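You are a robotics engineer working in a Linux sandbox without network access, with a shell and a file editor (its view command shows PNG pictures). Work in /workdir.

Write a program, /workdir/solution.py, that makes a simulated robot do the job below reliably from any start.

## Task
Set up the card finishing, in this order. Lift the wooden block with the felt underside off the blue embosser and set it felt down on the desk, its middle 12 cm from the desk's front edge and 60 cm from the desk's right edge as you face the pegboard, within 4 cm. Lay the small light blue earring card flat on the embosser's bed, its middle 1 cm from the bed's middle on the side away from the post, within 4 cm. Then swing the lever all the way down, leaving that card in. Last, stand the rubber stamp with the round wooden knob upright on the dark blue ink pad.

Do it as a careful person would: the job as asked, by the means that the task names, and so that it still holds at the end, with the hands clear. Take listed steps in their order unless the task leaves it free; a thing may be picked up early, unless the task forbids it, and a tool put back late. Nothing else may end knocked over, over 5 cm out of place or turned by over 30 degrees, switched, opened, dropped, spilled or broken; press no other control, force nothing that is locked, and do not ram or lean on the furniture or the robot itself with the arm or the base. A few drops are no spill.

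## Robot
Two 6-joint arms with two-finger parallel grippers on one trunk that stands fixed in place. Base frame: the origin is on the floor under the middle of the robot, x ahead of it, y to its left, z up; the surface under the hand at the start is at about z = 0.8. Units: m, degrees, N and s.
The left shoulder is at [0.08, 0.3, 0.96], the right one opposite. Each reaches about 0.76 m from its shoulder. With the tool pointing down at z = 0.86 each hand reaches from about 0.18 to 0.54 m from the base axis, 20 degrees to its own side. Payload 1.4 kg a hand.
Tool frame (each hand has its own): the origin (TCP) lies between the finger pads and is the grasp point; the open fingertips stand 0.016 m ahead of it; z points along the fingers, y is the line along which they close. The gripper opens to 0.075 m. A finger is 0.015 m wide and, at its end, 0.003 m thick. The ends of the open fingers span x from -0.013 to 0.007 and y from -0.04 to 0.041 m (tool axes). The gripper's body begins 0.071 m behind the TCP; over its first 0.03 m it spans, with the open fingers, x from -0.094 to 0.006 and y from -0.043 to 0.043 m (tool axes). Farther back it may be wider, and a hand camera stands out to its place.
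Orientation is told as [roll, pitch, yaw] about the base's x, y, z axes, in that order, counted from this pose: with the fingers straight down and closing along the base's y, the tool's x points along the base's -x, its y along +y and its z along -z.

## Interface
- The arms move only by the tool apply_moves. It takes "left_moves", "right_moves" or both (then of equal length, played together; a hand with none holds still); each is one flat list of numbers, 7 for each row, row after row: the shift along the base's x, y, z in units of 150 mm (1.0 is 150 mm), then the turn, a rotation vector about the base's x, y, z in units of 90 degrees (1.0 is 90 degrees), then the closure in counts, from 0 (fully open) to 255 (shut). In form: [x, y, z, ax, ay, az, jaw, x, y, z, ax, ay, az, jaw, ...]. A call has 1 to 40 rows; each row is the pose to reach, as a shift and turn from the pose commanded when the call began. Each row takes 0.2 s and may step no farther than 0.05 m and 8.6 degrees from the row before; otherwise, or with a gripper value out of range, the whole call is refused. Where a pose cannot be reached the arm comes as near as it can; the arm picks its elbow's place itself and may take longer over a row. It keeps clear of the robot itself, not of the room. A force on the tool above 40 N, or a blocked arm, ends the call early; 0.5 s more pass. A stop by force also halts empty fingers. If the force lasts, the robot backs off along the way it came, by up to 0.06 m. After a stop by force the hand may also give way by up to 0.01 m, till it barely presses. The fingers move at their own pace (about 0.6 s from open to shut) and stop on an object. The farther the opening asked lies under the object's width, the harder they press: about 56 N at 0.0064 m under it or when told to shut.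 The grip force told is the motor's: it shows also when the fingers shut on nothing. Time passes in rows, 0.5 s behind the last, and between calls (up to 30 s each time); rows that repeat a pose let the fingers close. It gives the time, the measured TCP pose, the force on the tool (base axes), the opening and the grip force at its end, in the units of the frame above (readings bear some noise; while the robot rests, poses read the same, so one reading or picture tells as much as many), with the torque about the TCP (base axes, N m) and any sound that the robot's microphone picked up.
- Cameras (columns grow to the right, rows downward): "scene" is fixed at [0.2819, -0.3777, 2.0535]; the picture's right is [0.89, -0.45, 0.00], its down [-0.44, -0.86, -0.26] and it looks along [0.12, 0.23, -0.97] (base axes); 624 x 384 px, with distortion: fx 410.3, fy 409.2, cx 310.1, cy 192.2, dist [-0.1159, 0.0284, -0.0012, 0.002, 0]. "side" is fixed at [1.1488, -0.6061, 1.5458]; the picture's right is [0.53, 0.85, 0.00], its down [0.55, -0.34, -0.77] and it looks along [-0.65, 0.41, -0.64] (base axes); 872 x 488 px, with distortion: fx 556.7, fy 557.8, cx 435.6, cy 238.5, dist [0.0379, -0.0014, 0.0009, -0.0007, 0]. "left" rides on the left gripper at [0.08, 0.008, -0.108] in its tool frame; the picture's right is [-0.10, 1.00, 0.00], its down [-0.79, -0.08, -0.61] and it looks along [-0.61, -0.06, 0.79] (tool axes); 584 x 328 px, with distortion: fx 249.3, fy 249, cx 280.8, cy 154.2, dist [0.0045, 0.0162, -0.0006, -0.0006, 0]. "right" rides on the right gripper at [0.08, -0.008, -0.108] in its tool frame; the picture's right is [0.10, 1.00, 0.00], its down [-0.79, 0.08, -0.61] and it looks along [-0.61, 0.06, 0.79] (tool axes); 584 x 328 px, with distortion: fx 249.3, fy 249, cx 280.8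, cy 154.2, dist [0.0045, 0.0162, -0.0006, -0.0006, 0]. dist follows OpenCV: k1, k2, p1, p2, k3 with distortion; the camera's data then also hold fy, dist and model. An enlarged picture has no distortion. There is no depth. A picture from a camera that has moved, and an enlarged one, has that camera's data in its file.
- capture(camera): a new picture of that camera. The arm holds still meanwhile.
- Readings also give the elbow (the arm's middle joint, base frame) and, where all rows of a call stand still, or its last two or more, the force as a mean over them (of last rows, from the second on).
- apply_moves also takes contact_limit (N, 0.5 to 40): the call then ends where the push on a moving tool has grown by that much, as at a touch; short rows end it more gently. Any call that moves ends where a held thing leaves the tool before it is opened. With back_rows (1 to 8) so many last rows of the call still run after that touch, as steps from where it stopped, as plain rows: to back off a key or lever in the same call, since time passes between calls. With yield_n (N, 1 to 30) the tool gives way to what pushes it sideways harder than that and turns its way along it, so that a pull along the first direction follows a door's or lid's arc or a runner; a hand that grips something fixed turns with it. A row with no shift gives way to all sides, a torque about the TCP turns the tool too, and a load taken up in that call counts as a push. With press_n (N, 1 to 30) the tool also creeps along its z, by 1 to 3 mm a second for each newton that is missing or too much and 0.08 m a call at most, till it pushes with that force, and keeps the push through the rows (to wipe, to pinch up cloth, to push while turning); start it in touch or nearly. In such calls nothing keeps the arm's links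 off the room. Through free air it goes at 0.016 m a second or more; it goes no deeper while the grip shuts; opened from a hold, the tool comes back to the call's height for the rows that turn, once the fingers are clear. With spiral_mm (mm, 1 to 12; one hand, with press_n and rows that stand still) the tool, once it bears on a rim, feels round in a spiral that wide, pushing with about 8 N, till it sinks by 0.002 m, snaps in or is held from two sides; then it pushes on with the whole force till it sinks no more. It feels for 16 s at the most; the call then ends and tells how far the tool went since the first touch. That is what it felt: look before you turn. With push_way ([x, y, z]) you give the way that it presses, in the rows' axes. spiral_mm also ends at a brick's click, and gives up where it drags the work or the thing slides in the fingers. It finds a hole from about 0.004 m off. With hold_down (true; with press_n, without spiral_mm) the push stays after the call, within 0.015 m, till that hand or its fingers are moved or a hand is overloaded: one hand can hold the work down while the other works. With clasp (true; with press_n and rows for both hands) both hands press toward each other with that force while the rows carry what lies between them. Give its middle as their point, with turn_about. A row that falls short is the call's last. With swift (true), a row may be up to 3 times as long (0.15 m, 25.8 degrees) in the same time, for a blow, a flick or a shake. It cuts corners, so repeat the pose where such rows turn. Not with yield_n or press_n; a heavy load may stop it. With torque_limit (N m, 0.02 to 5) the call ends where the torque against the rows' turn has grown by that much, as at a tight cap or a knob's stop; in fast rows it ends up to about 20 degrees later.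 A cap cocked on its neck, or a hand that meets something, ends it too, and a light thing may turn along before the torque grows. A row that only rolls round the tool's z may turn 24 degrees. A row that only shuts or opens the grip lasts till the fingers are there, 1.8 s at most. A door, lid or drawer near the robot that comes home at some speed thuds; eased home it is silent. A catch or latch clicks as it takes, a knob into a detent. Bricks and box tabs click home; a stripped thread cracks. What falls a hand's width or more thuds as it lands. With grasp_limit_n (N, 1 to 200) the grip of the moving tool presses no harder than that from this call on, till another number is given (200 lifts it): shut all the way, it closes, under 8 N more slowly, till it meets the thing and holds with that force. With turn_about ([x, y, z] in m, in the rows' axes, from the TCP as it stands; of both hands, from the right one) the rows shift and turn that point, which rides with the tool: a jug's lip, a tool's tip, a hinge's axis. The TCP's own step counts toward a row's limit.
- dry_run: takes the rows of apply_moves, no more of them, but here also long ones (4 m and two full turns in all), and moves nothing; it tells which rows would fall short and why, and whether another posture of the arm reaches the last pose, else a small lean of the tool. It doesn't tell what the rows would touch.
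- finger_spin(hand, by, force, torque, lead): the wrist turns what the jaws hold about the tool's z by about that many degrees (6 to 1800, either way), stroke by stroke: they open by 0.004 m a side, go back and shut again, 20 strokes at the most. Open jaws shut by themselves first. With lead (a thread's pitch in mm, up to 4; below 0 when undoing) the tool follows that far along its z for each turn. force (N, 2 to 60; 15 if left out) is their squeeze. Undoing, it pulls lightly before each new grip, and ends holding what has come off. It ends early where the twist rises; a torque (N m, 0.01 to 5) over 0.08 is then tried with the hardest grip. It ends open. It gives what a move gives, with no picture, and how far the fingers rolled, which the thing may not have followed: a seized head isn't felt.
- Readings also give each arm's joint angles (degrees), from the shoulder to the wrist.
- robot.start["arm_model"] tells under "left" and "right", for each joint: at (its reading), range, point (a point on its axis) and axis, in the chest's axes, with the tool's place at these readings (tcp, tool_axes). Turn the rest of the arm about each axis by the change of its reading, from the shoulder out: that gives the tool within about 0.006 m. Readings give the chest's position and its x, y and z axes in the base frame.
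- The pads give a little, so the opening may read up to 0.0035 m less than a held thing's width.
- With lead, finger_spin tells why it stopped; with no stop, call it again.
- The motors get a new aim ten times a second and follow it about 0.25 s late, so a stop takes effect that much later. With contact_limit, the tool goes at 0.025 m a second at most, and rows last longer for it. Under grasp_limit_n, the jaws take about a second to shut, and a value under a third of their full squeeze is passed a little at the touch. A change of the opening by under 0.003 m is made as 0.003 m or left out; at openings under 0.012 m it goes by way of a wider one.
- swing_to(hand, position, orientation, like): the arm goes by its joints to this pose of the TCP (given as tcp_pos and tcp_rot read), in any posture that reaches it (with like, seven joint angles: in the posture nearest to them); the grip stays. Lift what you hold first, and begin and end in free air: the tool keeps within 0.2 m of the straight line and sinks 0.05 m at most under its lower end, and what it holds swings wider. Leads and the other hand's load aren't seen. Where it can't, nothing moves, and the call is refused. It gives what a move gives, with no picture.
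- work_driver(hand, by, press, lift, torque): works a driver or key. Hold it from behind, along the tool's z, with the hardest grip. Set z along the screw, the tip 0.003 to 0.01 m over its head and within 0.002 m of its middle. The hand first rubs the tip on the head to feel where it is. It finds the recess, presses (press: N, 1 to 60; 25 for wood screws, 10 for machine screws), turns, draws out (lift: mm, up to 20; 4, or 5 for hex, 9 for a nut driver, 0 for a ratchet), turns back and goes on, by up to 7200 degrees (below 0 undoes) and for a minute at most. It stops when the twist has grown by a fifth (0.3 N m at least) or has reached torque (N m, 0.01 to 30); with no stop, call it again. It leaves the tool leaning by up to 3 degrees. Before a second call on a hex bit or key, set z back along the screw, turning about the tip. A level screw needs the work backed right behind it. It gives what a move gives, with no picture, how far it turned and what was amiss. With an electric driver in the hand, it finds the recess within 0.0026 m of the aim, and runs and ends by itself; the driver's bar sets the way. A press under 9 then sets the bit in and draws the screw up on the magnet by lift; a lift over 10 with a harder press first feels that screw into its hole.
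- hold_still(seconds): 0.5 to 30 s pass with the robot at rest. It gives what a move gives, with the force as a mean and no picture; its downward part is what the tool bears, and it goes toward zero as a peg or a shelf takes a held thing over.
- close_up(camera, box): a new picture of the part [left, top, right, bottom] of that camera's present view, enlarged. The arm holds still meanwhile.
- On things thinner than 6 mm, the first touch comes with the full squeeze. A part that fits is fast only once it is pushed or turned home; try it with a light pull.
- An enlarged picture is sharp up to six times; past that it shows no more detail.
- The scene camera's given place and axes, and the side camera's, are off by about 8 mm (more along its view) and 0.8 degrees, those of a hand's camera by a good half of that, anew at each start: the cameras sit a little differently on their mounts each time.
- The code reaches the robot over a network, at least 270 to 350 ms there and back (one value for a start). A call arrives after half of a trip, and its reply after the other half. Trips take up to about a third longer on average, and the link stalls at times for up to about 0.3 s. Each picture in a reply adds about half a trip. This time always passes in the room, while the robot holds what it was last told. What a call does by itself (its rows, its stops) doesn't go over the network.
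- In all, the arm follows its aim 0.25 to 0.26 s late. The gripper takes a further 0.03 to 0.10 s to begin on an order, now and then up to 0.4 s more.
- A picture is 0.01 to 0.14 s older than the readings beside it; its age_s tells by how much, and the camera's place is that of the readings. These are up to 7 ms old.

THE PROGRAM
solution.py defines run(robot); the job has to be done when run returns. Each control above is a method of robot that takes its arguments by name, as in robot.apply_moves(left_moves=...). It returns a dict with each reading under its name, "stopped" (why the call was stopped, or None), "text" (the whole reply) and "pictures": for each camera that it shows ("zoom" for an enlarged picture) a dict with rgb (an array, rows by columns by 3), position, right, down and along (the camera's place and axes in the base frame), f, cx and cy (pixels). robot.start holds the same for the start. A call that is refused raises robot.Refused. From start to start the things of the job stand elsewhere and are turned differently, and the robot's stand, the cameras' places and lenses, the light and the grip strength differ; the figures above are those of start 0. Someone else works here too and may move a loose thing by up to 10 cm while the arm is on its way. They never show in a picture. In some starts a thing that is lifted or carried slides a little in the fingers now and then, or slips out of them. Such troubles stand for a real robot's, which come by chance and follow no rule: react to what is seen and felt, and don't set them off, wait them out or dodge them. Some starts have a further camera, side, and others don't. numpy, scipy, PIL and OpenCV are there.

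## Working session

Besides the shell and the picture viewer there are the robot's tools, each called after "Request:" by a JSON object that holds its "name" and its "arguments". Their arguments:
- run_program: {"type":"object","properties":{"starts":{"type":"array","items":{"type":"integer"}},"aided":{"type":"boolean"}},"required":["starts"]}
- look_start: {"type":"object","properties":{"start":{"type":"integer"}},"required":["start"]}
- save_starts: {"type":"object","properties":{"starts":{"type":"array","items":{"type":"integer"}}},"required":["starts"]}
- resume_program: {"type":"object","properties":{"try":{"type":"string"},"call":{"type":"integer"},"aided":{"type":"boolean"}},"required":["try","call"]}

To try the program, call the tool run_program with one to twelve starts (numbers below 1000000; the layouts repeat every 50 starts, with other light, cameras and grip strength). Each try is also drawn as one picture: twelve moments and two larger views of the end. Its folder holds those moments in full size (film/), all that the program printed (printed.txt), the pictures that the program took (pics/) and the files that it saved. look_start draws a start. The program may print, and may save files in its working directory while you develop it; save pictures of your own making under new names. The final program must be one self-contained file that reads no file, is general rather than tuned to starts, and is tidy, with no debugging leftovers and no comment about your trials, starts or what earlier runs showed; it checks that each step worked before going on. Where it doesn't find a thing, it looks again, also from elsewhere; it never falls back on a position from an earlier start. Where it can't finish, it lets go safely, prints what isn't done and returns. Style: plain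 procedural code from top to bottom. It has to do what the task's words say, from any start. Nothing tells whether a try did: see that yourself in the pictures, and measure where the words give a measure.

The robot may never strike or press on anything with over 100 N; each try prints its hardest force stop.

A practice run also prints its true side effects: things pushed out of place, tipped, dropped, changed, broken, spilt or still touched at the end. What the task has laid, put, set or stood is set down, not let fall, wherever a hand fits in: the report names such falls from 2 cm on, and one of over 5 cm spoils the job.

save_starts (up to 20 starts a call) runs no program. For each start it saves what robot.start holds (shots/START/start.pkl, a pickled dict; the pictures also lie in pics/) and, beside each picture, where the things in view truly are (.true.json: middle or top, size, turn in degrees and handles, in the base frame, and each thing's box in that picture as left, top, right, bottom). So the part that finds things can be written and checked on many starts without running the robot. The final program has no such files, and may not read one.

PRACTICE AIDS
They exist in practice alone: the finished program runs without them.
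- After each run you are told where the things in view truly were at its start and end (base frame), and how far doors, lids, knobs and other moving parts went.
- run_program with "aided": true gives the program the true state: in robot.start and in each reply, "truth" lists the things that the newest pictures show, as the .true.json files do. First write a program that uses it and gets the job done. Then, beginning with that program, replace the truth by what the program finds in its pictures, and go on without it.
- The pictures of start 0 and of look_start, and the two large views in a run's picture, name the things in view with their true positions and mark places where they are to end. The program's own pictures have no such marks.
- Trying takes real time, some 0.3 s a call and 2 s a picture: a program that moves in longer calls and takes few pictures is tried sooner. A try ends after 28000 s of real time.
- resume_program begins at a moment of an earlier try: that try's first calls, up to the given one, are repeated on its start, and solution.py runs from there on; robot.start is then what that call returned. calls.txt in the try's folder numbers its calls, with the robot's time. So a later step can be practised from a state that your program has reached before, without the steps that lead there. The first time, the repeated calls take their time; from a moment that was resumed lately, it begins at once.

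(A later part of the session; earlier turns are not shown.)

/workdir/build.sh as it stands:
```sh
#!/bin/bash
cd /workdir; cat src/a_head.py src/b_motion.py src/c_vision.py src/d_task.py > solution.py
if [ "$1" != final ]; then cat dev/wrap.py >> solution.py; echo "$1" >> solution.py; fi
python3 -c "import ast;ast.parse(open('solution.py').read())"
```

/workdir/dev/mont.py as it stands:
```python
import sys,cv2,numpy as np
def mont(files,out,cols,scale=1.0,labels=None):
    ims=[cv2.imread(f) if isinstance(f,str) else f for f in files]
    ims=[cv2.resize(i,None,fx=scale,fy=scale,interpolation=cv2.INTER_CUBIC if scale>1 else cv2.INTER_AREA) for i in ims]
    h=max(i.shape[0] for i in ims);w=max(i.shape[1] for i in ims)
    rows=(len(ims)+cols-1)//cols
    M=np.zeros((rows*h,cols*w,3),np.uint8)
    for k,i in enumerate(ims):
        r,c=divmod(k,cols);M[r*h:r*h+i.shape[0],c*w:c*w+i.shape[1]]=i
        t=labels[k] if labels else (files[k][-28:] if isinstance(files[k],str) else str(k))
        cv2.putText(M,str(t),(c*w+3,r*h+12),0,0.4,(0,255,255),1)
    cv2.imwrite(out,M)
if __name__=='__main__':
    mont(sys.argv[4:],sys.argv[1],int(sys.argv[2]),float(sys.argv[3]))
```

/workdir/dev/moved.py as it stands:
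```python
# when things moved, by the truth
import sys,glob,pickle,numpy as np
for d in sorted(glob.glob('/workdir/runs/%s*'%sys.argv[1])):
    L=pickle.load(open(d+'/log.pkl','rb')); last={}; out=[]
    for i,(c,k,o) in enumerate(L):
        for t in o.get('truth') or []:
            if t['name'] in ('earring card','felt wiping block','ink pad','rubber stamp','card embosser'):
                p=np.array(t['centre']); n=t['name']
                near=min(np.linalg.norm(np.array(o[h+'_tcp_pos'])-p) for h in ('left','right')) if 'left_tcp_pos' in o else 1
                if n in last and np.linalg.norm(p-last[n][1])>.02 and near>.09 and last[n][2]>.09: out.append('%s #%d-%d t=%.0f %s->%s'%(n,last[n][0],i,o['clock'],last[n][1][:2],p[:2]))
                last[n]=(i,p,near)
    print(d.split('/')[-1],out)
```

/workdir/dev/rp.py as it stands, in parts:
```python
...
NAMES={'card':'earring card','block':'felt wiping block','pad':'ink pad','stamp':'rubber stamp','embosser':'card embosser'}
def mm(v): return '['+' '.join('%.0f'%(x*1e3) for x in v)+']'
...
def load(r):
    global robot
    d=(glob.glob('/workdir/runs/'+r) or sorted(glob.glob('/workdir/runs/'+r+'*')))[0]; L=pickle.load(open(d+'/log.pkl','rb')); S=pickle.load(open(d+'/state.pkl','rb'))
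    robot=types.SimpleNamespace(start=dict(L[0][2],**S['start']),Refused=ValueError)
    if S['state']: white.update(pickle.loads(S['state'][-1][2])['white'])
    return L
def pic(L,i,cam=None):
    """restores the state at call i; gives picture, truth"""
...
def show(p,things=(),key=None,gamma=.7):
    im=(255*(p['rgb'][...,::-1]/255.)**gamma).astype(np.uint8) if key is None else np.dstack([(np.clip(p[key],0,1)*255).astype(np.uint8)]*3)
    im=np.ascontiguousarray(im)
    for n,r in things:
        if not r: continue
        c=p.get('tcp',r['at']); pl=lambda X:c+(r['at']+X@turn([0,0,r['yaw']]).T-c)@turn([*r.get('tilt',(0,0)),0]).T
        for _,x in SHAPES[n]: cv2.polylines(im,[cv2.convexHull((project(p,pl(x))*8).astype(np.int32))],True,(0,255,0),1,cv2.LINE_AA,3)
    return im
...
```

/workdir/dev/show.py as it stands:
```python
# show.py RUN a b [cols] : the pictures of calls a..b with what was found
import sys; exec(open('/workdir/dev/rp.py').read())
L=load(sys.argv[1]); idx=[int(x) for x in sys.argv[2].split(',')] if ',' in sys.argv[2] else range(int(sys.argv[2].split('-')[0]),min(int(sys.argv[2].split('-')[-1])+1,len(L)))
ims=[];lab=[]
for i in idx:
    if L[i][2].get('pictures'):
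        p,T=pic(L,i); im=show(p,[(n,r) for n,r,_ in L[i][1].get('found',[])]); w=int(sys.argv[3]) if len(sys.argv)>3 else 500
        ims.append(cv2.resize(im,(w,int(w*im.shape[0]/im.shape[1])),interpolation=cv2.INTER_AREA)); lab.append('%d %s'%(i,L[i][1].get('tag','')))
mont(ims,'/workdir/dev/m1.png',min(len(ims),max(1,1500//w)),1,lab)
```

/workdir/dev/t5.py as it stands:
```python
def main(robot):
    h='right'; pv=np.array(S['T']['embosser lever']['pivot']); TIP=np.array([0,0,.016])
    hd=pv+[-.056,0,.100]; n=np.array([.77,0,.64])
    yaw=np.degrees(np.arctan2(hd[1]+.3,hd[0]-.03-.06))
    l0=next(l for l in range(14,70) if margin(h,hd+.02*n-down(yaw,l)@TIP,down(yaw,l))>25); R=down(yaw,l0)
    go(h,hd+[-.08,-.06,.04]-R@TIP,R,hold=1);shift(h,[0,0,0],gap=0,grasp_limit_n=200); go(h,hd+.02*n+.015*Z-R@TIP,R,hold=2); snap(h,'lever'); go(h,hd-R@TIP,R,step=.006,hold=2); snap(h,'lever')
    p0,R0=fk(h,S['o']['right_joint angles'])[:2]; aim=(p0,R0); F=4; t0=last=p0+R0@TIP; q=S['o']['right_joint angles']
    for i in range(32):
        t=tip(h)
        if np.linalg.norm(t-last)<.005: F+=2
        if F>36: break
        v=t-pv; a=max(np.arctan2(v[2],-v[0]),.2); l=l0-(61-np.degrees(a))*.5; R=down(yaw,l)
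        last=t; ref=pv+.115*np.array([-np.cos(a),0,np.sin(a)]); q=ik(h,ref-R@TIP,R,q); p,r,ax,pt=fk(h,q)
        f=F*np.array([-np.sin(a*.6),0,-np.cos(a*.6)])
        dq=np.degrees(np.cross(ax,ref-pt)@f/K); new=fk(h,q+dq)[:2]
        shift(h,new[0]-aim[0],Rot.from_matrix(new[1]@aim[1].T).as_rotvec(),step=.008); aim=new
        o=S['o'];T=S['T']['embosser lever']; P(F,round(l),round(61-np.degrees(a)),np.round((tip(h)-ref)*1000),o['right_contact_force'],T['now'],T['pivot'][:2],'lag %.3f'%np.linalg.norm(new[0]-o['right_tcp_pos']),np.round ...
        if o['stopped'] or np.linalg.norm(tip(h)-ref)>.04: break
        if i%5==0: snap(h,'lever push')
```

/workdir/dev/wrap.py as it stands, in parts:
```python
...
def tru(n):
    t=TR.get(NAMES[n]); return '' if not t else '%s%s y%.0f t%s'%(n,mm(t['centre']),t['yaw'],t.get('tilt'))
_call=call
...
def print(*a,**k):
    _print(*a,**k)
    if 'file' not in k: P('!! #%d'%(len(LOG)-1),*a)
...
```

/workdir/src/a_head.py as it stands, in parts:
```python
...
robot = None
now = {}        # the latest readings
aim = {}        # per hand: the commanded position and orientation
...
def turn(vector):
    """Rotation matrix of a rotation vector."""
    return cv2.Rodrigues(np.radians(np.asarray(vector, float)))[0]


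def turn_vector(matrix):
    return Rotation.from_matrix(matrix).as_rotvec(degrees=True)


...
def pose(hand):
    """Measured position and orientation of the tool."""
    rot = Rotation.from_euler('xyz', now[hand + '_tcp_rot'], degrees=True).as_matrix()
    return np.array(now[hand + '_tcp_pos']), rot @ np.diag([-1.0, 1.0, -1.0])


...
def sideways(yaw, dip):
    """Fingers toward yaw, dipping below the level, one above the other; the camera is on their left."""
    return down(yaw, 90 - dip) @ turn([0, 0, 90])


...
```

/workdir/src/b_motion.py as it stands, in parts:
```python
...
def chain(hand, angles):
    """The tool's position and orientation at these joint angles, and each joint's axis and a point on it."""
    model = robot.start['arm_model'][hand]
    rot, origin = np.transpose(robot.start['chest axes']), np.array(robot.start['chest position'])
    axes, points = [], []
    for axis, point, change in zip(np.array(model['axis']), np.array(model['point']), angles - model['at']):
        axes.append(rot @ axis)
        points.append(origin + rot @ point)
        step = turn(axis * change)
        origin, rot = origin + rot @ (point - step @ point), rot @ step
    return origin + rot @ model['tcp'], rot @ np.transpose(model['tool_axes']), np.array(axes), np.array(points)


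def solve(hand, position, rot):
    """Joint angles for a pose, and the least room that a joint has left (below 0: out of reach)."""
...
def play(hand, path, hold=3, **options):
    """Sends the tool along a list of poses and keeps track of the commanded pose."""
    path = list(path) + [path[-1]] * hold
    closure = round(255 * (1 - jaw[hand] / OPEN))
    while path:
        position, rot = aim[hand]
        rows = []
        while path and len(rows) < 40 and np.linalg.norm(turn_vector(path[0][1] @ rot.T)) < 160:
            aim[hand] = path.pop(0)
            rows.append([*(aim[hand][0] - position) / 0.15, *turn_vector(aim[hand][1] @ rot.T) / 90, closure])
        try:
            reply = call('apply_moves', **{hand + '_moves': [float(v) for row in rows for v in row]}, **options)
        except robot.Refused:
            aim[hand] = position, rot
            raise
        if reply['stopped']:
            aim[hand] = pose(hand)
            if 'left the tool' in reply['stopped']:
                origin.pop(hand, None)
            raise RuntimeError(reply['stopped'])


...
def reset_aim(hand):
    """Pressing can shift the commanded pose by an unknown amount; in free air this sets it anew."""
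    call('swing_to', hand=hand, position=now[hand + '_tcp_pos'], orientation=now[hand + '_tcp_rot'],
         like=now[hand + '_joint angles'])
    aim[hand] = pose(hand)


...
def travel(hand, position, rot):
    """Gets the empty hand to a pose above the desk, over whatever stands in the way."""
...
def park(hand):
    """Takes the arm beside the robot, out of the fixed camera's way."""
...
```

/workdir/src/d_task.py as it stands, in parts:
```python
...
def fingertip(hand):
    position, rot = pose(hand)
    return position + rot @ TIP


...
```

```bash
cd /workdir; cut -c1-150 runs/031_start1/log.txt | head -34; python3 dev/moved.py 031
```

```text
== look_round #0 t=0
 #3 travel left [112 595 1000] err [1 2 -2] q [-80   7   0  92  71  90   0]
 #6 travel right [112 -595 1000] err [-0 -1 -0] q [-80   7   0  92  71  90   0]
 #9 travel right [424 -87 948] err [-1 -3 3] q [ 30  29   0  73  63  85 -19]
 #10 right sees embosser [512 15 799] y3 tilt -2 -4 a0.85 v0.96 err [-3 15 -1] yaw 3
== move_block #10 t=28
 #12 travel right [112 -595 1000] err [1 -2 -2] q [-80   7   0  92  71  90   0]
 #14 grip 0.065 -> 0.065 0.0 block[495 -45 829] y-90 t0
 #17 travel right [491 -93 896] err [0 -3 3] q [ 15  37   0  79  48  48 -68]
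 #18 right sees block [496 -32 811] y-88 tilt -4 -4 a0.97 v1.00 err [1 13 -1] yaw 2
 #19 move [498 -71 872] err [2 0 -0] 0  
 #20 right sees block [496 -33 808] y-87 tilt -1 -4 a0.98 v1.00 err [1 12 -4] yaw 3
 #22 move [497 -38 835] err [1 1 1] 0 * 
 #23 grip 0.000 -> 0.0395 30.1 block[497 -45 830] y-89 t3
 #24 move [501 -36 867] err [-2 -2 -2] 0 * block[494 -45 856] y-90 t5
 #25 move [409 -239 867] err [-0 -1 -0] 0  block[409 -240 863] y-91 t3
 #26 move [409 -239 855] err [-2 -1 -4] 1 * block[407 -241 848] y-91 t4
 #27 move [409 -239 821] err [-2 -1 0] 0  block[407 -241 819] y-91 t4
 #28 move [409 -239 811] err [-1 1 9] 0  block[407 -241 818] y-91 t3
 #30 grip 0.065 -> 0.0655 0.0 block[407 -240 817] y-91 t0
 #35 travel right [112 -595 1000] err [1 -1 -1] q [-80   7   0  92  72  90   0]
 #36 scene sees block NONE
 #36 scene sees block [614 -460 800] y0 tilt 0 0 a0.70 v1.00 err [207 -220 0] yaw -89
!! #36 move_block: the block is not at its place
== let_go #36 t=99
 #38 grip 0.075 -> 0.075 0.0 
 #40 grip 0.075 -> 0.075 0.0 
== move_block #40 t=105
 #41 scene sees block NONE
 #41 scene sees block [614 -460 800] y0 tilt 0 0 a0.70 v1.00 err [207 -220 0] yaw -89
 #42 grip 0.065 -> 0.065 0.1 block[407 -240 817] y-91 t0
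 #44 travel right [553 -460 884] err [-0 -3 8] q [-22  30   0  96  10  75 -16]
 #45 right sees block [605 -493 795] y-90 tilt -5 6 a0.78 v1.00 err [198 -253 -5] yaw 1
!! #45 move_block: no way to get the hand to the block
031_start1 []
031_start11 []
031_start2 []
031_start21 []
031_start3 ['felt wiping block #36-37 t=103 [ 0.388 -0.255]->[ 0.333 -0.31 ]']
031_start39 []
031_start4 ['felt wiping block #127-128 t=280 [ 0.382 -0.235]->[ 0.398 -0.221]']
031_start5 []
```

```bash
cd /workdir; cat > dev/dr.py <<'E'
# dr.py RUN a b : per call tool and card
import sys; exec(open('/workdir/dev/rp.py').read())
L=load(sys.argv[1]); T={}; h=sys.argv[4] if len(sys.argv)>4 else 'right'; nm=NAMES[sys.argv[5]] if len(sys.argv)>5 else 'earring card'
for i,(n,k,o) in enumerate(L):
    now.update(o); fresh={t['name']:t for t in o.get('truth') or []}; T.update(fresh)
    if int(sys.argv[2])<=i<=int(sys.argv[3]):
        rows=np.array(k.get(h+'_moves',[])).reshape(-1,7); t=fresh.get(nm)
        print(i,n[:7],len(rows),mm(rows[-1,:3]*.15) if len(rows) else '','P' if 'press_n' in k else '','tip','[%.1f %.1f %.1f]'%tuple(fingertip(h)*1e3),'F',np.round(now[h+'_contact_force']).astype(int),'g%.1f'%(now[h+'_finger_gap']*1e3),t and ('[%.1f %.1f %.1f]'%tuple(np.array(t['centre'])*1e3),round(t['yaw']),t.get('tilt')),(o.get('stopped') or '')[:40])
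E
python3 dev/dr.py 031_start3 94 122
```

```text
94 capture 0   tip [314.7 -553.2 868.3] F [-2  2  0] g65.5 ('[317.0 -543.0 800.0]', 168, 0) 
95 apply_m 12 [8 7 -65]  tip [323.9 -548.7 805.2] F [-4  3  2] g65.5 ('[317.0 -543.0 800.0]', 168, 0) 
96 apply_m 8 [0 0 0] P tip [325.4 -550.1 801.2] F [ 0 -1  6] g65.5 ('[317.0 -543.0 800.0]', 168, 0) 
97 apply_m 2 [-18 0 0] P tip [322.3 -552.4 803.0] F [ 7 -3  5] g65.1 ('[317.0 -543.0 800.0]', 168, 0) 
98 apply_m 2 [-11 2 0] P tip [312.2 -549.9 799.0] F [ 2 -1  6] g65.5 ('[312.0 -543.0 800.0]', 166, 0) 
99 apply_m 1 [-4 0 0] P tip [311.8 -550.0 798.9] F [ 6 -2  4] g65.5 ('[312.0 -543.0 800.0]', 166, 0) 
100 apply_m 1 [-3 0 0] P tip [311.5 -550.1 798.6] F [ 5 -2  5] g65.5 ('[312.0 -543.0 800.0]', 166, 0) 
101 apply_m 1 [-3 0 0] P tip [311.2 -550.0 798.3] F [ 6 -2  4] g65.9 ('[312.0 -543.0 800.0]', 166, 0) 
102 apply_m 1 [-3 0 0] P tip [310.9 -550.2 798.0] F [ 6 -3  5] g65.9 ('[312.0 -543.0 800.0]', 166, 0) 
103 apply_m 1 [-3 0 0] P tip [310.7 -550.1 797.6] F [ 6 -2  5] g65.9 ('[312.0 -543.0 800.0]', 166, 0) 
104 apply_m 4 [29 -3 6]  tip [312.5 -548.6 799.8] F [-3  3  4] g65.5 ('[312.0 -543.0 800.0]', 166, 0) 
105 apply_m 6 [0 0 70]  tip [307.7 -543.9 854.6] F [ 2 -2 -3] g65.5 ('[312.0 -543.0 800.0]', 166, 0) 
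106 swing_t 0   tip [307.7 -543.9 854.3] F [0 0 0] g65.5 ('[312.0 -543.0 800.0]', 166, 0) 
107 apply_m 6 [8 -13 10]  tip [317.1 -556.5 865.8] F [-3  3 -1] g65.5 ('[312.0 -543.0 800.0]', 166, 0) 
108 apply_m 6 [0 0 0]  tip [317.0 -556.9 865.6] F [-3  3  0] g65.5 ('[312.0 -543.0 800.0]', 166, 0) 
109 capture 0   tip [317.0 -556.9 865.6] F [-3  3  0] g65.5 ('[312.0 -543.0 800.0]', 166, 0) 
110 apply_m 12 [2 12 -64]  tip [318.7 -548.7 804.9] F [0 1 2] g65.5 ('[312.0 -543.0 800.0]', 166, 0) 
111 apply_m 8 [0 0 0] P tip [319.1 -549.2 800.8] F [ 0 -2  5] g65.5 ('[310.0 -543.0 806.0]', 166, 15) 
112 apply_m 2 [-12 0 0] P tip [316.8 -551.0 799.9] F [ 3 -2  5] g65.5 ('[297.0 -542.0 807.0]', 167, 45) 
113 apply_m 1 [-7 1 0] P tip [316.3 -551.1 799.1] F [ 6 -4  4] g65.5 ('[202.0 -548.0 0.0]', -85, 180) 
114 apply_m 1 [-6 1 0] P tip [315.6 -550.8 798.6] F [ 6 -2  4] g65.5 ('[202.0 -548.0 0.0]', -85, 180) 
115 apply_m 1 [-6 1 0] P tip [315.1 -550.8 798.0] F [ 6 -2  4] g65.9 ('[202.0 -548.0 0.0]', -85, 180) 
116 apply_m 1 [-6 1 0] P tip [314.3 -550.9 797.1] F [ 7 -1  4] g65.9 ('[202.0 -548.0 0.0]', -85, 180) 
117 apply_m 1 [-5 1 0] P tip [312.5 -550.8 796.7] F [ 7 -3  4] g65.9 ('[202.0 -548.0 0.0]', -85, 180) 
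118 apply_m 1 [-4 1 0] P tip [310.8 -551.0 796.4] F [ 8 -4  4] g65.9 ('[202.0 -548.0 0.0]', -85, 180) 
119 apply_m 5 [37 -10 6]  tip [313.1 -549.6 799.7] F [-4  3  4] g65.5 ('[202.0 -548.0 0.0]', -85, 180) 
120 apply_m 6 [0 0 70]  tip [306.9 -545.7 852.3] F [ 0  0 -3] g65.5 ('[202.0 -548.0 0.0]', -85, 180) 
121 swing_t 0   tip [307.3 -546.1 852.3] F [ 1 -2  0] g65.5 ('[202.0 -548.0 0.0]', -85, 180) 
122 apply_m 6 [9 -11 12]  tip [315.6 -556.0 864.0] F [-4  3 -1] g65.5 ('[202.0 -548.0 0.0]', -85, 180) 
```

```bash
cd /workdir; cut -c1-150 runs/031_start4/log.txt | grep -v "travel\| move " | sed -n '3,90p'
```

```text
== move_block #10 t=27
 #14 grip 0.065 -> 0.065 0.0 block[495 -95 829] y-90 t0
 #18 right sees block [493 -93 806] y-90 tilt -2 1 a0.98 v1.00 err [-2 2 -6] yaw -0
 #20 right sees block [493 -90 804] y-90 tilt -2 1 a0.95 v1.00 err [-2 5 -8] yaw -0
 #22 grip 0.000 -> 0.0395 26.7 block[491 -95 829] y-89 t0
 #30 grip 0.065 -> 0.0645 0.0 block[410 -291 817] y-91 t0
 #36 scene sees block NONE
== lay_card #36 t=97
 #37 scene sees block NONE
== slide_card_near_edge #37 t=97
 #38 grip 0.000 -> 0.0 42.2 
 #41 right sees card [336 -148 796] y-40 tilt -2 0 a0.98 v1.00 err [0 -0 -4] yaw -1
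 #48 drag [336 -142 796] [2 -198 0] card[336 -320 800] y46 t0
 #50 right sees card [335 -321 795] y-45 tilt -2 1 a0.98 v0.97 err [-1 -1 -5] yaw -1
 #57 drag [335 -315 795] [3 -225 0] card[334 -516 800] y41 t0
== move_block #57 t=146
 #61 scene sees block NONE
== slide_card_over_edge #61 t=155
 #64 right sees card [334 -517 795] y-49 tilt -0 2 a1.00 v0.97 err [0 -1 -5] yaw 0
 #74 drag [343 -517 795] [-33 0 -0] card[307 -516 800] y41 t0
 #77 right sees card [308 -517 795] y-50 tilt -0 3 a0.98 v1.00 err [1 -1 -5] yaw -1
 #89 drag [317 -516 795] [-7 -0 0] card[302 -518 800] y40 t0
 #92 right sees card [303 -518 795] y-50 tilt -1 3 a0.98 v1.00 err [1 0 -5] yaw -0
 #104 drag [312 -518 795] [-9 0 -0] card[295 -519 800] y40 t0
 #107 right sees card [297 -519 794] y-50 tilt -1 3 a0.98 v1.00 err [2 0 -6] yaw -0
== pinch_card #107 t=228 0.0069295115723359895
 #108 grip 0.036 -> 0.036 0.1 card[295 -519 800] y40 t0
 #111 right sees card [305 -516 793] y-49 tilt 1 4 a0.98 v1.00 err [10 3 -7] yaw 1
 #113 right sees card [306 -518 792] y-49 tilt 1 4 a0.98 v1.00 err [11 1 -8] yaw 1
 #120 grip 0.000 -> 0.0 54.0 card[297 -519 806] y40 t9
== put_card_on_bed #122 t=261
 #126 right sees embosser [523 -48 793] y-2 tilt -1 2 a0.94 v0.84 err [8 2 -7] yaw -2
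 #134 grip 0.022 -> 0.022 0.1 card[444 -100 813] y-5 t20
== card_on_bed #137 t=314
 #140 right sees embosser NONE
!! #140 lay_card: no sight of the embosser
== let_go #140 t=322
 #142 grip 0.075 -> 0.075 0.0 
 #144 grip 0.048 -> 0.0475 0.1 
== lay_card #145 t=329
 #148 scene sees block NONE
== card_on_bed #148 t=338
 #151 right sees embosser [551 -30 795] y5 tilt -2 0 a0.98 v0.95 err [1 2 -5] yaw -1
 #151 card on plate None card[444 -100 800] y-5 t0 embosser[550 -32 821] y-84 t0
== slide_card_near_edge #151 t=347
 #152 grip 0.000 -> 0.0 42.6 
 #155 right sees card [446 -100 796] y85 tilt -1 0 a0.98 v1.00 err [2 0 -4] yaw -0
 #163 drag [444 -94 796] [39 -150 0] card[489 -234 800] y-7 t0
 #166 right sees card [489 -234 794] y83 tilt -1 1 a1.00 v1.00 err [0 -0 -6] yaw -0
 #173 drag [493 -230 794] [-151 -216 0] card[354 -425 800] y-5 t0
 #176 right sees card [354 -426 795] y85 tilt -1 3 a0.97 v0.97 err [-0 -1 -5] yaw -0
 #184 drag [354 -420 795] [-16 -144 0] card[340 -548 800] y-5 t0
== move_block #184 t=419
 #188 scene sees block NONE
 #189 grip 0.065 -> 0.0648 0.1 block[391 -229 817] y-59 t0
 #193 right sees block [388 -231 794] y-59 tilt -1 -1 a1.00 v1.00 err [-3 -2 -6] yaw -0
 #195 right sees block [389 -231 792] y-59 tilt -1 -1 a0.98 v1.00 err [-2 -2 -8] yaw 0
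 #197 grip 0.000 -> 0.0395 26.7 block[389 -231 817] y-57 t0
 #204 grip 0.065 -> 0.0645 0.1 block[406 -289 817] y-88 t0
 #210 scene sees block NONE
== slide_card_over_edge #210 t=483
 #213 right sees card [339 -546 796] y-95 tilt -1 2 a1.00 v1.00 err [-1 2 -4] yaw -0
!! #213 lay_card: the desk's edge is not in sight
== let_go #213 t=490
 #215 grip 0.075 -> 0.075 0.1 
 #217 grip 0.075 -> 0.0745 0.1 
== lay_card #218 t=497
 #221 scene sees block NONE
 #221 scene sees block [407 -285 800] y-90 tilt -0 0 a0.64 v1.00 err [1 4 -0] yaw -2
== card_on_bed #221 t=502
 #224 right sees embosser [551 -30 795] y5 tilt -2 0 a0.94 v0.99 err [1 2 -5] yaw -1
 #224 card on plate None card[340 -548 800] y-5 t0 embosser[550 -32 821] y-84 t0
== slide_card_near_edge #224 t=512
 #225 grip 0.000 -> 0.0 41.7 
== move_block #225 t=514
 #228 scene sees block NONE
== slide_card_over_edge #228 t=523
 #231 right sees card [339 -547 796] y85 tilt -1 2 a0.98 v0.92 err [-1 1 -4] yaw -0
 #243 drag [348 -547 796] [-44 0 -0] card[301 -547 800] y-7 t0
 #246 right sees card [300 -546 797] y83 tilt -1 2 a1.00 v1.00 err [-1 1 -3] yaw -0
 #258 drag [309 -546 797] [-14 -0 0] card[316 -535 0] y0 t0
 #261 right sees card NONE
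!! #261 lay_card: no sight of the card
== let_go #261 t=575
 #263 grip 0.075 -> 0.075 0.1 
== lay_card #265 t=581
 #268 scene sees block NONE
 #268 scene sees card NONE
```

```bash
cd /workdir; cut -c1-150 runs/031_start4/log.txt | sed -n '/== pinch_card #107/,/== let_go #140/p'; cat > dev/tr.py <<'E'
# tr.py RUN a b : per call all true things that changed
import sys; exec(open('/workdir/dev/rp.py').read())
L=load(sys.argv[1]); T={}; h=sys.argv[4] if len(sys.argv)>4 else 'right'
for i,(n,k,o) in enumerate(L):
    now.update(o); fresh={t['name']:t for t in o.get('truth') or []}
    ch=[t for t in fresh.values() if t['name'] in NAMES.values() and (t['name'] not in T or np.linalg.norm(np.subtract(t['centre'],T[t['name']]['centre']))>.0015)]; T.update(fresh)
    if int(sys.argv[2])<=i<=int(sys.argv[3]):
        print(i,n[:7],'tcp',mm(pose(h)[0]),'F',np.round(now[h+'_contact_force']).astype(int),*['%s%s y%.0f t%s'%(t['name'].split()[-1],mm(t['centre']),t['yaw'],t.get('tilt')) for t in ch],(o.get('stopped') or '')[:40])
E
python3 dev/tr.py 031_start4 119 140; python3 dev/show.py 031_start4 111,113,126,140 584
```

```text
== pinch_card #107 t=228 0.0069295115723359895
 #108 grip 0.036 -> 0.036 0.1 card[295 -519 800] y40 t0
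 #110 travel right [257 -519 904] err [-0 -1 1] q [-81  25   0 126  35  13  -7]
 #111 right sees card [305 -516 793] y-49 tilt 1 4 a0.98 v1.00 err [10 3 -7] yaw 1
 #112 move [266 -508 874] err [-0 2 -1] 1  
 #113 right sees card [306 -518 792] y-49 tilt 1 4 a0.98 v1.00 err [11 1 -8] yaw 1
 #114 move [242 -510 843] err [1 -0 -1] 0  
 #115 move [248 -516 798] err [-1 -1 -0] 0 * 
 #119 move [282 -510 798] err [-17 -3 -3] 1 * 
 #120 grip 0.000 -> 0.0 54.0 card[297 -519 806] y40 t9
 #121 move [287 -510 816] err [-51 -27 -15] 5  card[270 -547 803] y42 t5
 #122 move [342 -510 833] err [-58 -30 -21] 3  card[314 -546 810] y45 t15
== put_card_on_bed #122 t=261
 #123 move [427 -530 878] err [-59 -31 -35] 4  card[386 -573 826] y40 t45
 #124 move [484 -333 878] err [-65 -31 -43] 6  card[437 -379 822] y31 t48
 #125 move [465 -138 883] err [-62 -30 -46] 6  card[426 -173 825] y56 t42
 #126 right sees embosser [523 -48 793] y-2 tilt -1 2 a0.94 v0.84 err [8 2 -7] yaw -2
 #127 move [456 -76 853] err [-48 -33 -30] 4  card[433 -119 816] y38 t34
 #131 move [478 -56 849] err [6 -1 5] 2 * card[501 -80 856] y-7 t30
 #133 move [478 -56 839] err [-49 -22 -24] 2  card[445 -99 818] y-7 t29
 #134 grip 0.022 -> 0.022 0.1 card[444 -100 813] y-5 t20
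 #135 move [413 -92 823] err [-21 -12 -7] 7  
== card_on_bed #137 t=314
 #139 travel right [444 -138 942] err [-61 -33 -43] q [ 23  12   0 110  41  88 -23]
 #140 right sees embosser NONE
!! #140 lay_card: no sight of the embosser
== let_go #140 t=322
119 apply_m tcp [266 -513 794] F [-2 -1 -4] 
120 apply_m tcp [268 -511 805] F [-1 -2 -1] card[297 -519 806] y40 t9 
121 apply_m tcp [236 -537 801] F [4 3 8] card[270 -547 803] y42 t5 
122 apply_m tcp [285 -540 812] F [-2 -1  2] card[314 -546 810] y45 t15 
123 apply_m tcp [368 -561 843] F [-2  0  0] card[386 -573 826] y40 t45 
124 apply_m tcp [420 -364 835] F [ 2 -2  0] card[437 -379 822] y31 t48 
125 apply_m tcp [403 -168 837] F [0 0 2] block[380 -242 817] y-77 t0 card[426 -173 825] y56 t42 
126 capture tcp [403 -168 837] F [0 0 2] 
127 apply_m tcp [408 -108 823] F [-4 -4 10] block[382 -235 817] y-76 t1 card[433 -119 816] y38 t34 embosser[520 -45 821] y-90 t0 
128 apply_m tcp [426 -82 823] F [-5 -3  8] block[398 -221 827] y-68 t22 card[446 -100 822] y12 t32 embosser[530 -38 821] y-89 t0 
129 apply_m tcp [447 -62 825] F [-6 -2  1] block[395 -224 817] y-66 t0 card[462 -85 825] y-8 t39 embosser[542 -34 821] y-85 t0 
130 apply_m tcp [496 -58 879] F [-2 -1  0] card[510 -80 883] y-6 t24 embosser[550 -32 821] y-84 t0 
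131 apply_m tcp [485 -56 853] F [-3 -2  1] card[501 -80 856] y-7 t30 
132 apply_m tcp [430 -77 814] F [2 1 5] block[393 -226 817] y-63 t0 card[445 -99 819] y-7 t29 
133 apply_m tcp [430 -77 814] F [0 1 6] 
134 apply_m tcp [430 -77 815] F [0 1 5] block[392 -228 817] y-61 t0 card[444 -100 813] y-5 t20 
135 apply_m tcp [392 -105 816] F [3 1 2] card[444 -100 800] y-5 t0 
136 apply_m tcp [302 -158 818] F [ 2  1 -2] 
137 apply_m tcp [297 -159 862] F [ 0 -1 -4] 
138 apply_m tcp [383 -171 898] F [-3 -1  0] 
139 apply_m tcp [383 -171 898] F [-3 -2 -1] 
140 capture tcp [383 -171 898] F [-3 -2 -1] 
```

View /workdir/dev/m1.png

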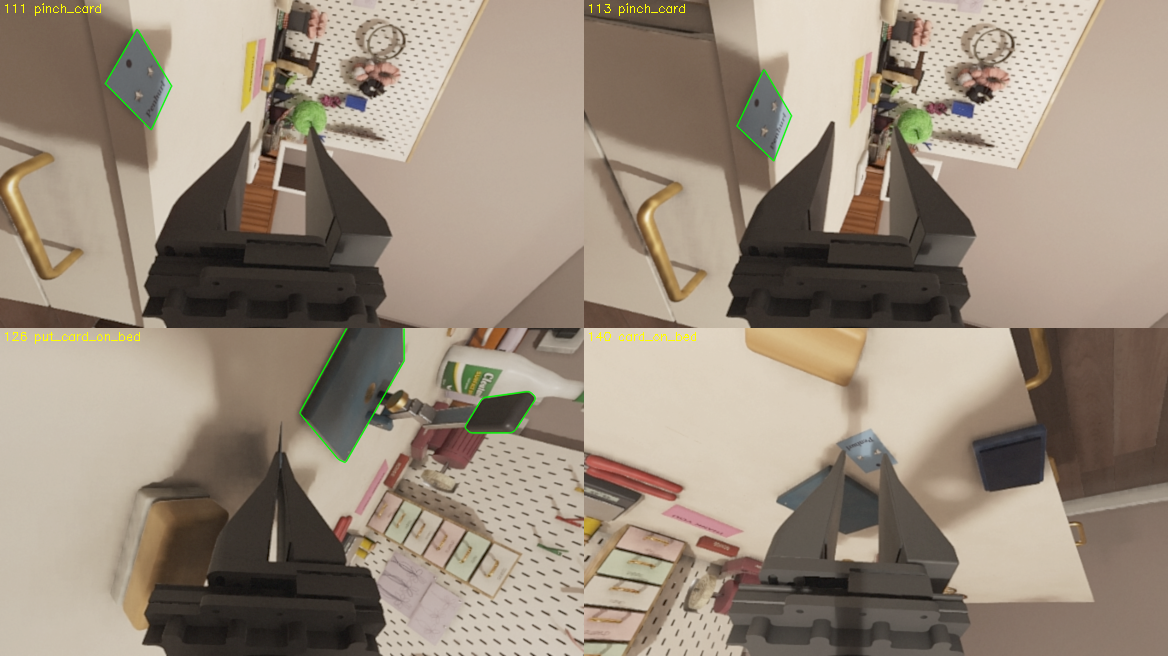

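```bash
cd /workdir; python3 dev/dr.py 031_start4 113 122; python3 - <<'E'
exec(open('/workdir/dev/rp.py').read())
L=load('031_start4')
for i in (117,118,119,120): print(i,L[i][2]['text'][:420].replace('\n',' | '),'\n')
E
```

```text
113 capture 0   tip [280.9 -503.7 869.2] F [0 0 3] g36.0 ('[295.0 -519.0 800.0]', 40, 0) 
114 apply_m 6 [-25 -7 -30]  tip [258.4 -507.7 837.8] F [2 4 2] g36.0 ('[295.0 -519.0 800.0]', 40, 0) 
115 apply_m 9 [8 -6 -44]  tip [261.9 -514.5 793.1] F [-1  0  2] g36.0 ('[295.0 -519.0 800.0]', 40, 0) 
116 apply_m 13 [34 8 5]  tip [280.7 -510.5 789.9] F [-2 -2 -3] g36.0 ('[295.0 -519.0 800.0]', 40, 0) 
117 apply_m 9 [17 6 9]  tip [280.7 -510.4 789.9] F [-2 -3 -3] g36.0 ('[295.0 -519.0 800.0]', 40, 0) 
118 apply_m 10 [16 9 15]  tip [280.7 -510.4 789.9] F [-2 -2 -3] g36.0 ('[295.0 -519.0 800.0]', 40, 0) 
119 apply_m 11 [14 13 20]  tip [280.7 -510.4 789.9] F [-2 -1 -4] g36.0 ('[295.0 -519.0 800.0]', 40, 0) 
120 apply_m 1 [0 0 0]  tip [283.4 -508.3 801.5] F [-1 -2 -1] g0.0 ('[297.0 -519.0 806.0]', 40, 9) 
121 apply_m 19 [-42 -29 -27]  tip [251.4 -534.9 797.1] F [4 3 8] g1.8 ('[270.0 -547.0 803.0]', 42, 5) 
122 apply_m 11 [55 0 17]  tip [299.1 -537.9 805.0] F [-2 -1  2] g1.3 ('[314.0 -546.0 810.0]', 45, 15) 
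117 clock: 247.6 | left_tcp_pos: [0.1113, 0.5966, 0.9997] | left_tcp_rot: [0.0, -9.9, 80.0] | left_contact_force: [-0.4, 0.7, 0.0] | left_moment: [-0.02, 0.0, 0.01] | left_finger_gap: 0.075 | left_gripper_force: 0.1 | left_joint angles: [-80.2, 6.9, 0.0, 91.9, 71.3, 90.0, -0.1] | left_elbow: [0.0689, 0.3511, 1.2219] | right_tcp_pos: [0.2656, -0.5132, 0.7943] | right_tcp_rot: [74.2, 2.8, -80.2] | right_contact_force: [-1.5, -2.9, -2.9] | right_m 

118 clock: 248.8 | left_tcp_pos: [0.1113, 0.5965, 0.9997] | left_tcp_rot: [0.0, -9.9, 80.0] | left_contact_force: [-0.6, -0.9, -0.1] | left_moment: [-0.02, -0.01, -0.02] | left_finger_gap: 0.075 | left_gripper_force: 0.1 | left_joint angles: [-80.2, 6.9, 0.0, 91.9, 71.3, 90.0, -0.1] | left_elbow: [0.0689, 0.3511, 1.2219] | right_tcp_pos: [0.2656, -0.5132, 0.7943] | right_tcp_rot: [74.2, 2.8, -80.2] | right_contact_force: [-1.5, -1.9, -2.9] | ri 

119 clock: 250.1 | left_tcp_pos: [0.1113, 0.5965, 0.9997] | left_tcp_rot: [0.0, -9.9, 80.0] | left_contact_force: [-1.2, -0.3, 0.5] | left_moment: [0.05, -0.03, -0.03] | left_finger_gap: 0.075 | left_gripper_force: 0.0 | left_joint angles: [-80.2, 6.9, 0.0, 91.9, 71.3, 90.0, -0.1] | left_elbow: [0.0689, 0.3511, 1.2219] | right_tcp_pos: [0.2656, -0.5132, 0.7943] | right_tcp_rot: [74.2, 2.8, -80.2] | right_contact_force: [-1.8, -0.8, -3.6] | righ 

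120 clock: 253.3 | left_tcp_pos: [0.1113, 0.5965, 0.9997] | left_tcp_rot: [0.0, -9.9, 80.0] | left_contact_force: [0.8, 0.7, -0.9] | left_mean force: [0.07, 0.26, -0.13] | left_moment: [0.01, -0.04, 0.0] | left_finger_gap: 0.075 | left_gripper_force: 0.1 | left_joint angles: [-80.2, 6.9, 0.0, 91.9, 71.3, 90.0, -0.1] | left_elbow: [0.0689, 0.3511, 1.2219] | right_tcp_pos: [0.2681, -0.5112, 0.805] | right_tcp_rot: [77.2, 3.0, -80.1] | right_conta 
```

```bash
cd /workdir; python3 - <<'E'
exec(open('/workdir/dev/rp.py').read())
L=load('031_start4')
print([k for k in L[116][2].keys()])
for i in (115,116,117,119,120,121): 
    t=L[i][2]['text']; print(i,L[i][2]['right_joint angles'],L[i][2]['right_elbow'],[l[:260] for l in t.split('\n') if not l.startswith(('left_','right_','clock','chest','truth'))])
print(robot.start['arm_model']['right']['range'])
import collections
C=collections.Counter()
for d in sorted(glob.glob('/workdir/runs/03*')):
    for i,(n,k,o) in enumerate(pickle.load(open(d+'/log.pkl','rb'))):
        if n=='apply_moves':
            for l in o['text'].split('\n'):
                if not l.startswith(('left_','right_','clock','chest','truth')): C[__import__('re').sub(r'[\d.]+','N',l)[:200]]+=1
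for k,v in C.most_common(14): print(v,k)
E
```

```text
['stopped', 'text', 'clock', 'left_tcp_pos', 'left_tcp_rot', 'left_contact_force', 'left_moment', 'left_finger_gap', 'left_gripper_force', 'left_joint angles', 'left_elbow', 'right_tcp_pos', 'right_tcp_rot', 'right_contact_force', 'right_moment', 'right_finger_gap', 'right_gripper_force', 'right_joint angles', 'right_elbow', 'right hand out of reach, approached as far as the arm can', "right joints allow a turn about the tool's z of", 'chest position', 'chest axes', 'truth', 'pictures']
115 [-82.8, 45.6, 0.0, 125.2, 20.8, 15.8, -10.0] [0.086, -0.5069, 1.1452] ["right joints allow a turn about the tool's z of: [130.0, -110.0]"]
116 [-79.0, 44.3, 0.0, 129.8, 4.2, 15.8, 4.7] [0.099, -0.501, 1.1489] ["right hand out of reach, approached as far as the arm can: row 6 (row 6: the arm would meet the robot's body; short by 0.004 m and 0.0 degrees)", "right joints allow a turn about the tool's z of: [120.0, -130.0]"]
117 [-79.0, 44.3, 0.0, 129.9, 4.2, 15.8, 4.7] [0.099, -0.501, 1.1489] ["right hand out of reach, approached as far as the arm can: row 2 (row 2: the arm would meet the robot's body; short by 0.005 m and 0.0 degrees)", "right joints allow a turn about the tool's z of: [120.0, -130.0]"]
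119 [-79.0, 44.3, 0.0, 129.9, 4.2, 15.8, 4.7] [0.099, -0.501, 1.1489] ["right hand out of reach, approached as far as the arm can: row 2 (row 2: the arm would meet the robot's body; short by 0.004 m and 0.0 degrees)", "right joints allow a turn about the tool's z of: [120.0, -130.0]"]
120 [-78.8, 43.6, 0.0, 130.6, 3.1, 12.8, 5.9] [0.0991, -0.4978, 1.151] ["right joints allow a turn about the tool's z of: [120.0, -130.0]"]
121 [-85.9, 48.6, 0.0, 119.3, 29.5, 14.9, -11.5] [0.076, -0.5169, 1.135] ["right joints allow a turn about the tool's z of: [140.0, -110.0]"]
[[-148.0, 173.0], [-88.0, 118.0], [0.0, 0.0], [2.0, 175.0], [-88.0, 88.0], [2.0, 178.0], [-118.0, 118.0]]
1868 right joints allow a turn about the tool's z of: [N, -N]
281 left joints allow a turn about the tool's z of: [N, -N]
88 left joints allow a turn about the tool's z of: [N, N]
31 right joints allow a turn about the tool's z of: [N, N]
10 heard: thud
4 stopped in row N (left hand): the held thing left the tool; the commanded pose is now the measured one
4 right hand out of reach, approached as far as the arm can: row N (row N: the arm would meet the robot's body; short by N m and N degrees)
3 stopped in row N (right hand): the held thing left the tool; the commanded pose is now the measured one
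```

```bash
cd /workdir; cat > dev/x.py <<'E'
def scan():
    hand='right'; park('left'); park(hand)
    base=np.array([.26,-.6,.93]); travel(hand,base,sideways(0,12)); reset_aim(hand)
    p0,R0=aim[hand]; out=[]
    for x in (.235,.285,.335):
      for yaw in (-10,0,10):
        s=''
        for y in (-.48,-.51,-.54,-.57,-.60,-.63,-.66):
            rows=[];poses=[]
            for dx,dz,tx,ty in ((-.04,.11,0,0),(-.04,.045,0,0),(-.04,0,0,0),(0,0,0,0),(0,0,6,0),(0,0,-6,0),(0,0,0,6),(0,0,0,-6),(.06,.035,0,13)):
                p=np.array([x+dx,y,.8+dz]); R=turn([tx,ty,0])@sideways(yaw,12); poses.append((p,R))
                rows+=[*(p-p0)/.15,*turn_vector(R@R0.T)/90,0]
            r=robot.dry_run(right_moves=[float(v) for v in rows])
            t=' '.join(l for l in r['text'].split('\n') if not l.startswith(('left_','right_','clock','chest','truth')))
            q,room=solve(hand,*poses[3]); out.append((x,yaw,y,t,q,min(solve(hand,*p)[1] for p in poses)))
    pickle.dump(out,open('scan.pkl','wb'))
E
./build.sh "$(cat dev/x.py; echo "ONLY='scan()'")"; mv dev/x.py dev/x2.py
```

```text
(no output)
```

Request:
{"name": "run_program", "arguments": {"starts": [4]}}

```text
start 4: the program ran to its end; ended at 48 s after 72 calls; force stops 0; side effects: none; picture: runs/032_start4/film.png
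truly, at the start (base frame, m): felt wiping block middle [0.495, -0.095, 0.829], turned -90.0 degrees; desk front top [0.43, -0.1, 0.8], turned -90.0 degrees; earring card middle [0.336, -0.148, 0.8], turned 51.0 degrees; embosser bed top [0.51, -0.05, 0.812], turned -90.0 degrees; embosser lever middle [0.534, -0.05, 0.88], turned to -0.0 degrees (shut 0.0, open 45.0); rubber stamp middle [0.513, 0.225, 0.839], turned 8.0 degrees; ink pad middle [0.322, -0.014, 0.807], turned -100.0 degrees; blue jar lid middle [0.615, 0.265, 0.867], turned -90.0 degrees; white jar lid middle [0.615, 0.34, 0.867], turned -90.0 degrees; blue bead jar middle [0.615, 0.265, 0.835], turned -90.0 degrees; white bead jar middle [0.615, 0.34, 0.835], turned -90.0 degrees; red jar lid middle [0.615, 0.19, 0.867], turned -90.0 degrees; red bead jar middle [0.615, 0.19, 0.835], turned -90.0 degrees; bangle middle [0.62, 0.43, 0.803], turned -90.0 degrees; card embosser middle [0.515, -0.05, 0.821], turned -90.0 degrees; wide shallow drawer middle [0.493, -0.089, 0.698], slid to 0.0 (shut 0.0, open 0.36)
truly, at the end (base frame, m): felt wiping block middle [0.495, -0.095, 0.829], turned -90.0 degrees; desk front top [0.43, -0.1, 0.8], turned -90.0 degrees; earring card middle [0.336, -0.148, 0.8], turned 51.0 degrees; embosser bed top [0.51, -0.05, 0.812], turned -90.0 degrees; embosser lever middle [0.534, -0.05, 0.88], turned to -0.0 degrees (shut 0.0, open 45.0); rubber stamp middle [0.513, 0.225, 0.839], turned 8.0 degrees; ink pad middle [0.322, -0.014, 0.807], turned -100.0 degrees; right top drawer middle [0.49, -0.675, 0.672], slid to 0.0 (shut 0.0, open 0.36); index card middle [0.615, -0.57, 0.801], turned -90.0 degrees
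truly, parts that move: embosser lever turns from 0 (shut) to 45 (open) degrees: -0 at the start, -0 to -0 on the way, -0 at the end; wide shallow drawer slides from 0 (shut) to 360 (open) mm: 0 at the start, 0 to 0 on the way, 0 at the end; right top drawer slides from 0 (shut) to 360 (open) mm: 0 at the start, 0 to 0 on the way, 0 at the end; tare key slides from 0 (shut) to 2 (open) mm: -0 at the start, -0 to -0 on the way, -0 at the end
```

```bash
cd /workdir; python3 - <<'E'
import pickle,re,numpy as np
O=pickle.load(open('runs/032_start4/scan.pkl','rb'))
print(O[0][3][:500]); print(O[-1][3][:300])
last=None
for x,yaw,y,t,q,room in O:
    if (x,yaw)!=last: print('\n',x,'%3d'%yaw,end=' '); last=(x,yaw)
    rows=''.join(sorted(set(re.findall(r'row (\d+)',t))))
    print('%.2f %-6s(%d,%d,%d r%d)'%(y,rows or 'ok',q[3],q[4],q[5],room),end=' |')
E
```

```text
right hand would fall short: row 2, 3, 4, 5, 6, 7, 8, 9 (row 2: the arm would meet the robot's body; short by 0.043 m and 0.0 degrees; another posture of the arm reaches the last pose)
every row is in reach

 0.235 -10 -0.48 2     (161,-77,17 r-1) |-0.51 2     (155,-67,16 r-1) |-0.54 2     (148,-59,16 r1) |-0.57 ok    (141,-51,16 r9) |-0.60 ok    (134,-45,16 r10) |-0.63 ok    (127,-39,16 r10) |-0.66 ok    (119,-33,16 r10) |
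 0.235   0 -0.48 2     (149,-25,12 r4) |-0.51 2     (142,-17,12 r4) |-0.54 ok    (134,-10,12 r4) |-0.57 ok    (126,-3,12 r4) |-0.60 ok    (118,3,12 r4) |-0.63 ok    (109,9,12 r4) |-0.66 ok    (99,15,12 r4) |
 0.235  10 -0.48 2     (131,24,12 r6) |-0.51 2     (123,32,13 r6) |-0.54 ok    (114,39,13 r6) |-0.57 ok    (105,46,13 r4) |-0.60 ok    (95,53,13 r-1) |-0.63 1     (83,61,13 r-1) |-0.66 1     (71,68,13 r-1) |
 0.285 -10 -0.48 2     (161,-88,28 r-1) |-0.51 2     (154,-88,26 r-1) |-0.54 2     (148,-82,25 r-1) |-0.57 ok    (142,-73,24 r-1) |-0.60 ok    (135,-65,23 r1) |-0.63 ok    (127,-58,22 r9) |-0.66 ok    (120,-50,22 r15) |
 0.285   0 -0.48 2     (154,-76,19 r-1) |-0.51 2     (147,-64,18 r-1) |-0.54 ok    (140,-53,17 r7) |-0.57 ok    (133,-44,16 r10) |-0.60 ok    (125,-35,15 r9) |-0.63 ok    (116,-26,15 r8) |-0.66 ok    (107,-18,14 r8) |
 0.285  10 -0.48 2     (144,-34,13 r6) |-0.51 2     (135,-19,12 r5) |-0.54 ok    (126,-7,12 r4) |-0.57 ok    (116,4,12 r4) |-0.60 ok    (106,15,12 r4) |-0.63 ok    (95,25,12 r4) |-0.66 ok    (83,35,12 r4) |
 0.335 -10 -0.48 2     (158,-88,40 r-1) |-0.51 3     (151,-88,37 r-1) |-0.54 6     (145,-88,34 r-1) |-0.57 8     (139,-80,32 r-1) |-0.60 ok    (132,-72,31 r-1) |-0.63 ok    (125,-65,29 r5) |-0.66 ok    (117,-58,28 r12) |
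 0.335   0 -0.48 2     (151,-88,29 r-1) |-0.51 2     (145,-80,26 r-1) |-0.54 ok    (138,-70,24 r-1) |-0.57 ok    (132,-61,22 r4) |-0.60 ok    (124,-53,21 r12) |-0.63 ok    (116,-45,20 r14) |-0.66 ok    (108,-37,19 r13) |
 0.335  10 -0.48 2     (144,-65,19 r-1) |-0.51 2     (137,-53,18 r8) |-0.54 ok    (129,-42,16 r10) |-0.57 ok    (121,-30,15 r9) |-0.60 ok    (112,-19,14 r8) |-0.63 ok    (102,-8,13 r7) |-0.66 ok    (91,2,13 r6) |
```

```bash
cd /workdir; python3 - <<'E'
exec(open('/workdir/dev/rp.py').read())
L=load('031_start1'); p,T=pic(L,36)
a=show(p,gamma=1); b=show(p,key='wood')
L=load('031_start4'); p,T=pic(L,221); c=show(p,gamma=1); d=show(p,key='wood')
cv2.imwrite('dev/m1.png',np.vstack([np.hstack([a,b]),np.hstack([c,d])]))
E
for s in 5 2; do echo; cut -c1-140 runs/031_start$s/log.txt | grep -B9 -A12 "STOPPED" | grep -v "travel"; done; cut -c1-140 runs/031_start5/log.txt | grep -B7 -A1 "no sight of the emb"
```

```text
 #124 right sees card [301 -548 796] y46 tilt 4 5 a0.95 v1.00 err [4 6 -4] yaw 1
 #125 move [233 -554 847] err [-1 0 -0] 0  
 #126 move [238 -560 802] err [-1 -1 -1] 0 * 
 #127 move [273 -554 802] err [-1 2 -1] 1 * 
 #128 grip 0.000 -> 0.0 56.0 card[299 -553 807] y-46 t11
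 #129 move [278 -554 820] err [0 2 0] 1  card[302 -554 818] y-46 t13
 #130 move [333 -554 837] err [-1 3 -0] 1  card[353 -550 830] y-46 t22
== put_card_on_bed #130 t=279
 #131 move [435 -530 874] err [0 -0 2] 0  card[450 -535 859] y-65 t43
#132 STOPPED stopped in row 12 (right hand): the held thing left the tool; the commanded pose is now the measured one
!! #132 lay_card: stopped in row 12 (right hand): the held thing left the tool; the commanded pose is now the measured one
== let_go #132 t=286
 #134 grip 0.075 -> 0.075 0.1 
== lay_card #137 t=293
 #140 scene sees block NONE
== card_on_bed #140 t=300
 #143 right sees embosser NONE
!! #143 lay_card: no sight of the embosser
== let_go #143 t=310
 #145 grip 0.075 -> 0.075 0.0 

 #97 right sees card [321 -552 795] y19 tilt 1 3 a0.97 v1.00 err [17 10 -5] yaw 2
 #98 move [250 -551 846] err [0 -1 1] 0  
 #99 move [255 -557 801] err [0 -0 -1] 0 * 
 #103 move [290 -551 801] err [-2 1 -2] 1 * 
 #104 grip 0.000 -> 0.0147 16.2 card[302 -562 800] y-73 t0
 #105 move [295 -551 819] err [-1 7 -5] 1  card[309 -556 811] y-74 t13
 #106 move [350 -551 836] err [0 -1 1] 0  card[364 -564 834] y-74 t22
== put_card_on_bed #106 t=251
 #107 move [424 -530 875] err [0 1 1] 0  card[434 -548 868] y-90 t42
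#108 STOPPED stopped in row 18 (right hand): the held thing left the tool; the commanded pose is now the measured one
!! #108 lay_card: stopped in row 18 (right hand): the held thing left the tool; the commanded pose is now the measured one
== let_go #108 t=259
 #110 grip 0.075 -> 0.075 0.0 
== lay_card #112 t=264
 #115 scene sees block NONE
== card_on_bed #115 t=271
 #118 right sees embosser [509 47 792] y-0 tilt -2 -0 a0.87 v0.42 err [-6 -3 -8] yaw -0
 #118 card on plate None card[516 -268 800] y-66 t0 embosser[515 50 821] y-90 t0
== slide_card_near_edge #118 t=282
 #119 grip 0.000 -> 0.0 17.3 
 #134 grip 0.075 -> 0.075 0.1 
== lay_card #137 t=293
 #139 travel right [112 -596 1000] err [2 1 -1] q [-80   6   0  93  71  90   0]
 #140 scene sees block NONE
== card_on_bed #140 t=300
 #142 travel right [441 -143 948] err [-0 -1 2] q [ 22  27   0  76  63  84 -26]
 #143 right sees embosser NONE
!! #143 lay_card: no sight of the embosser
== let_go #143 t=310
```

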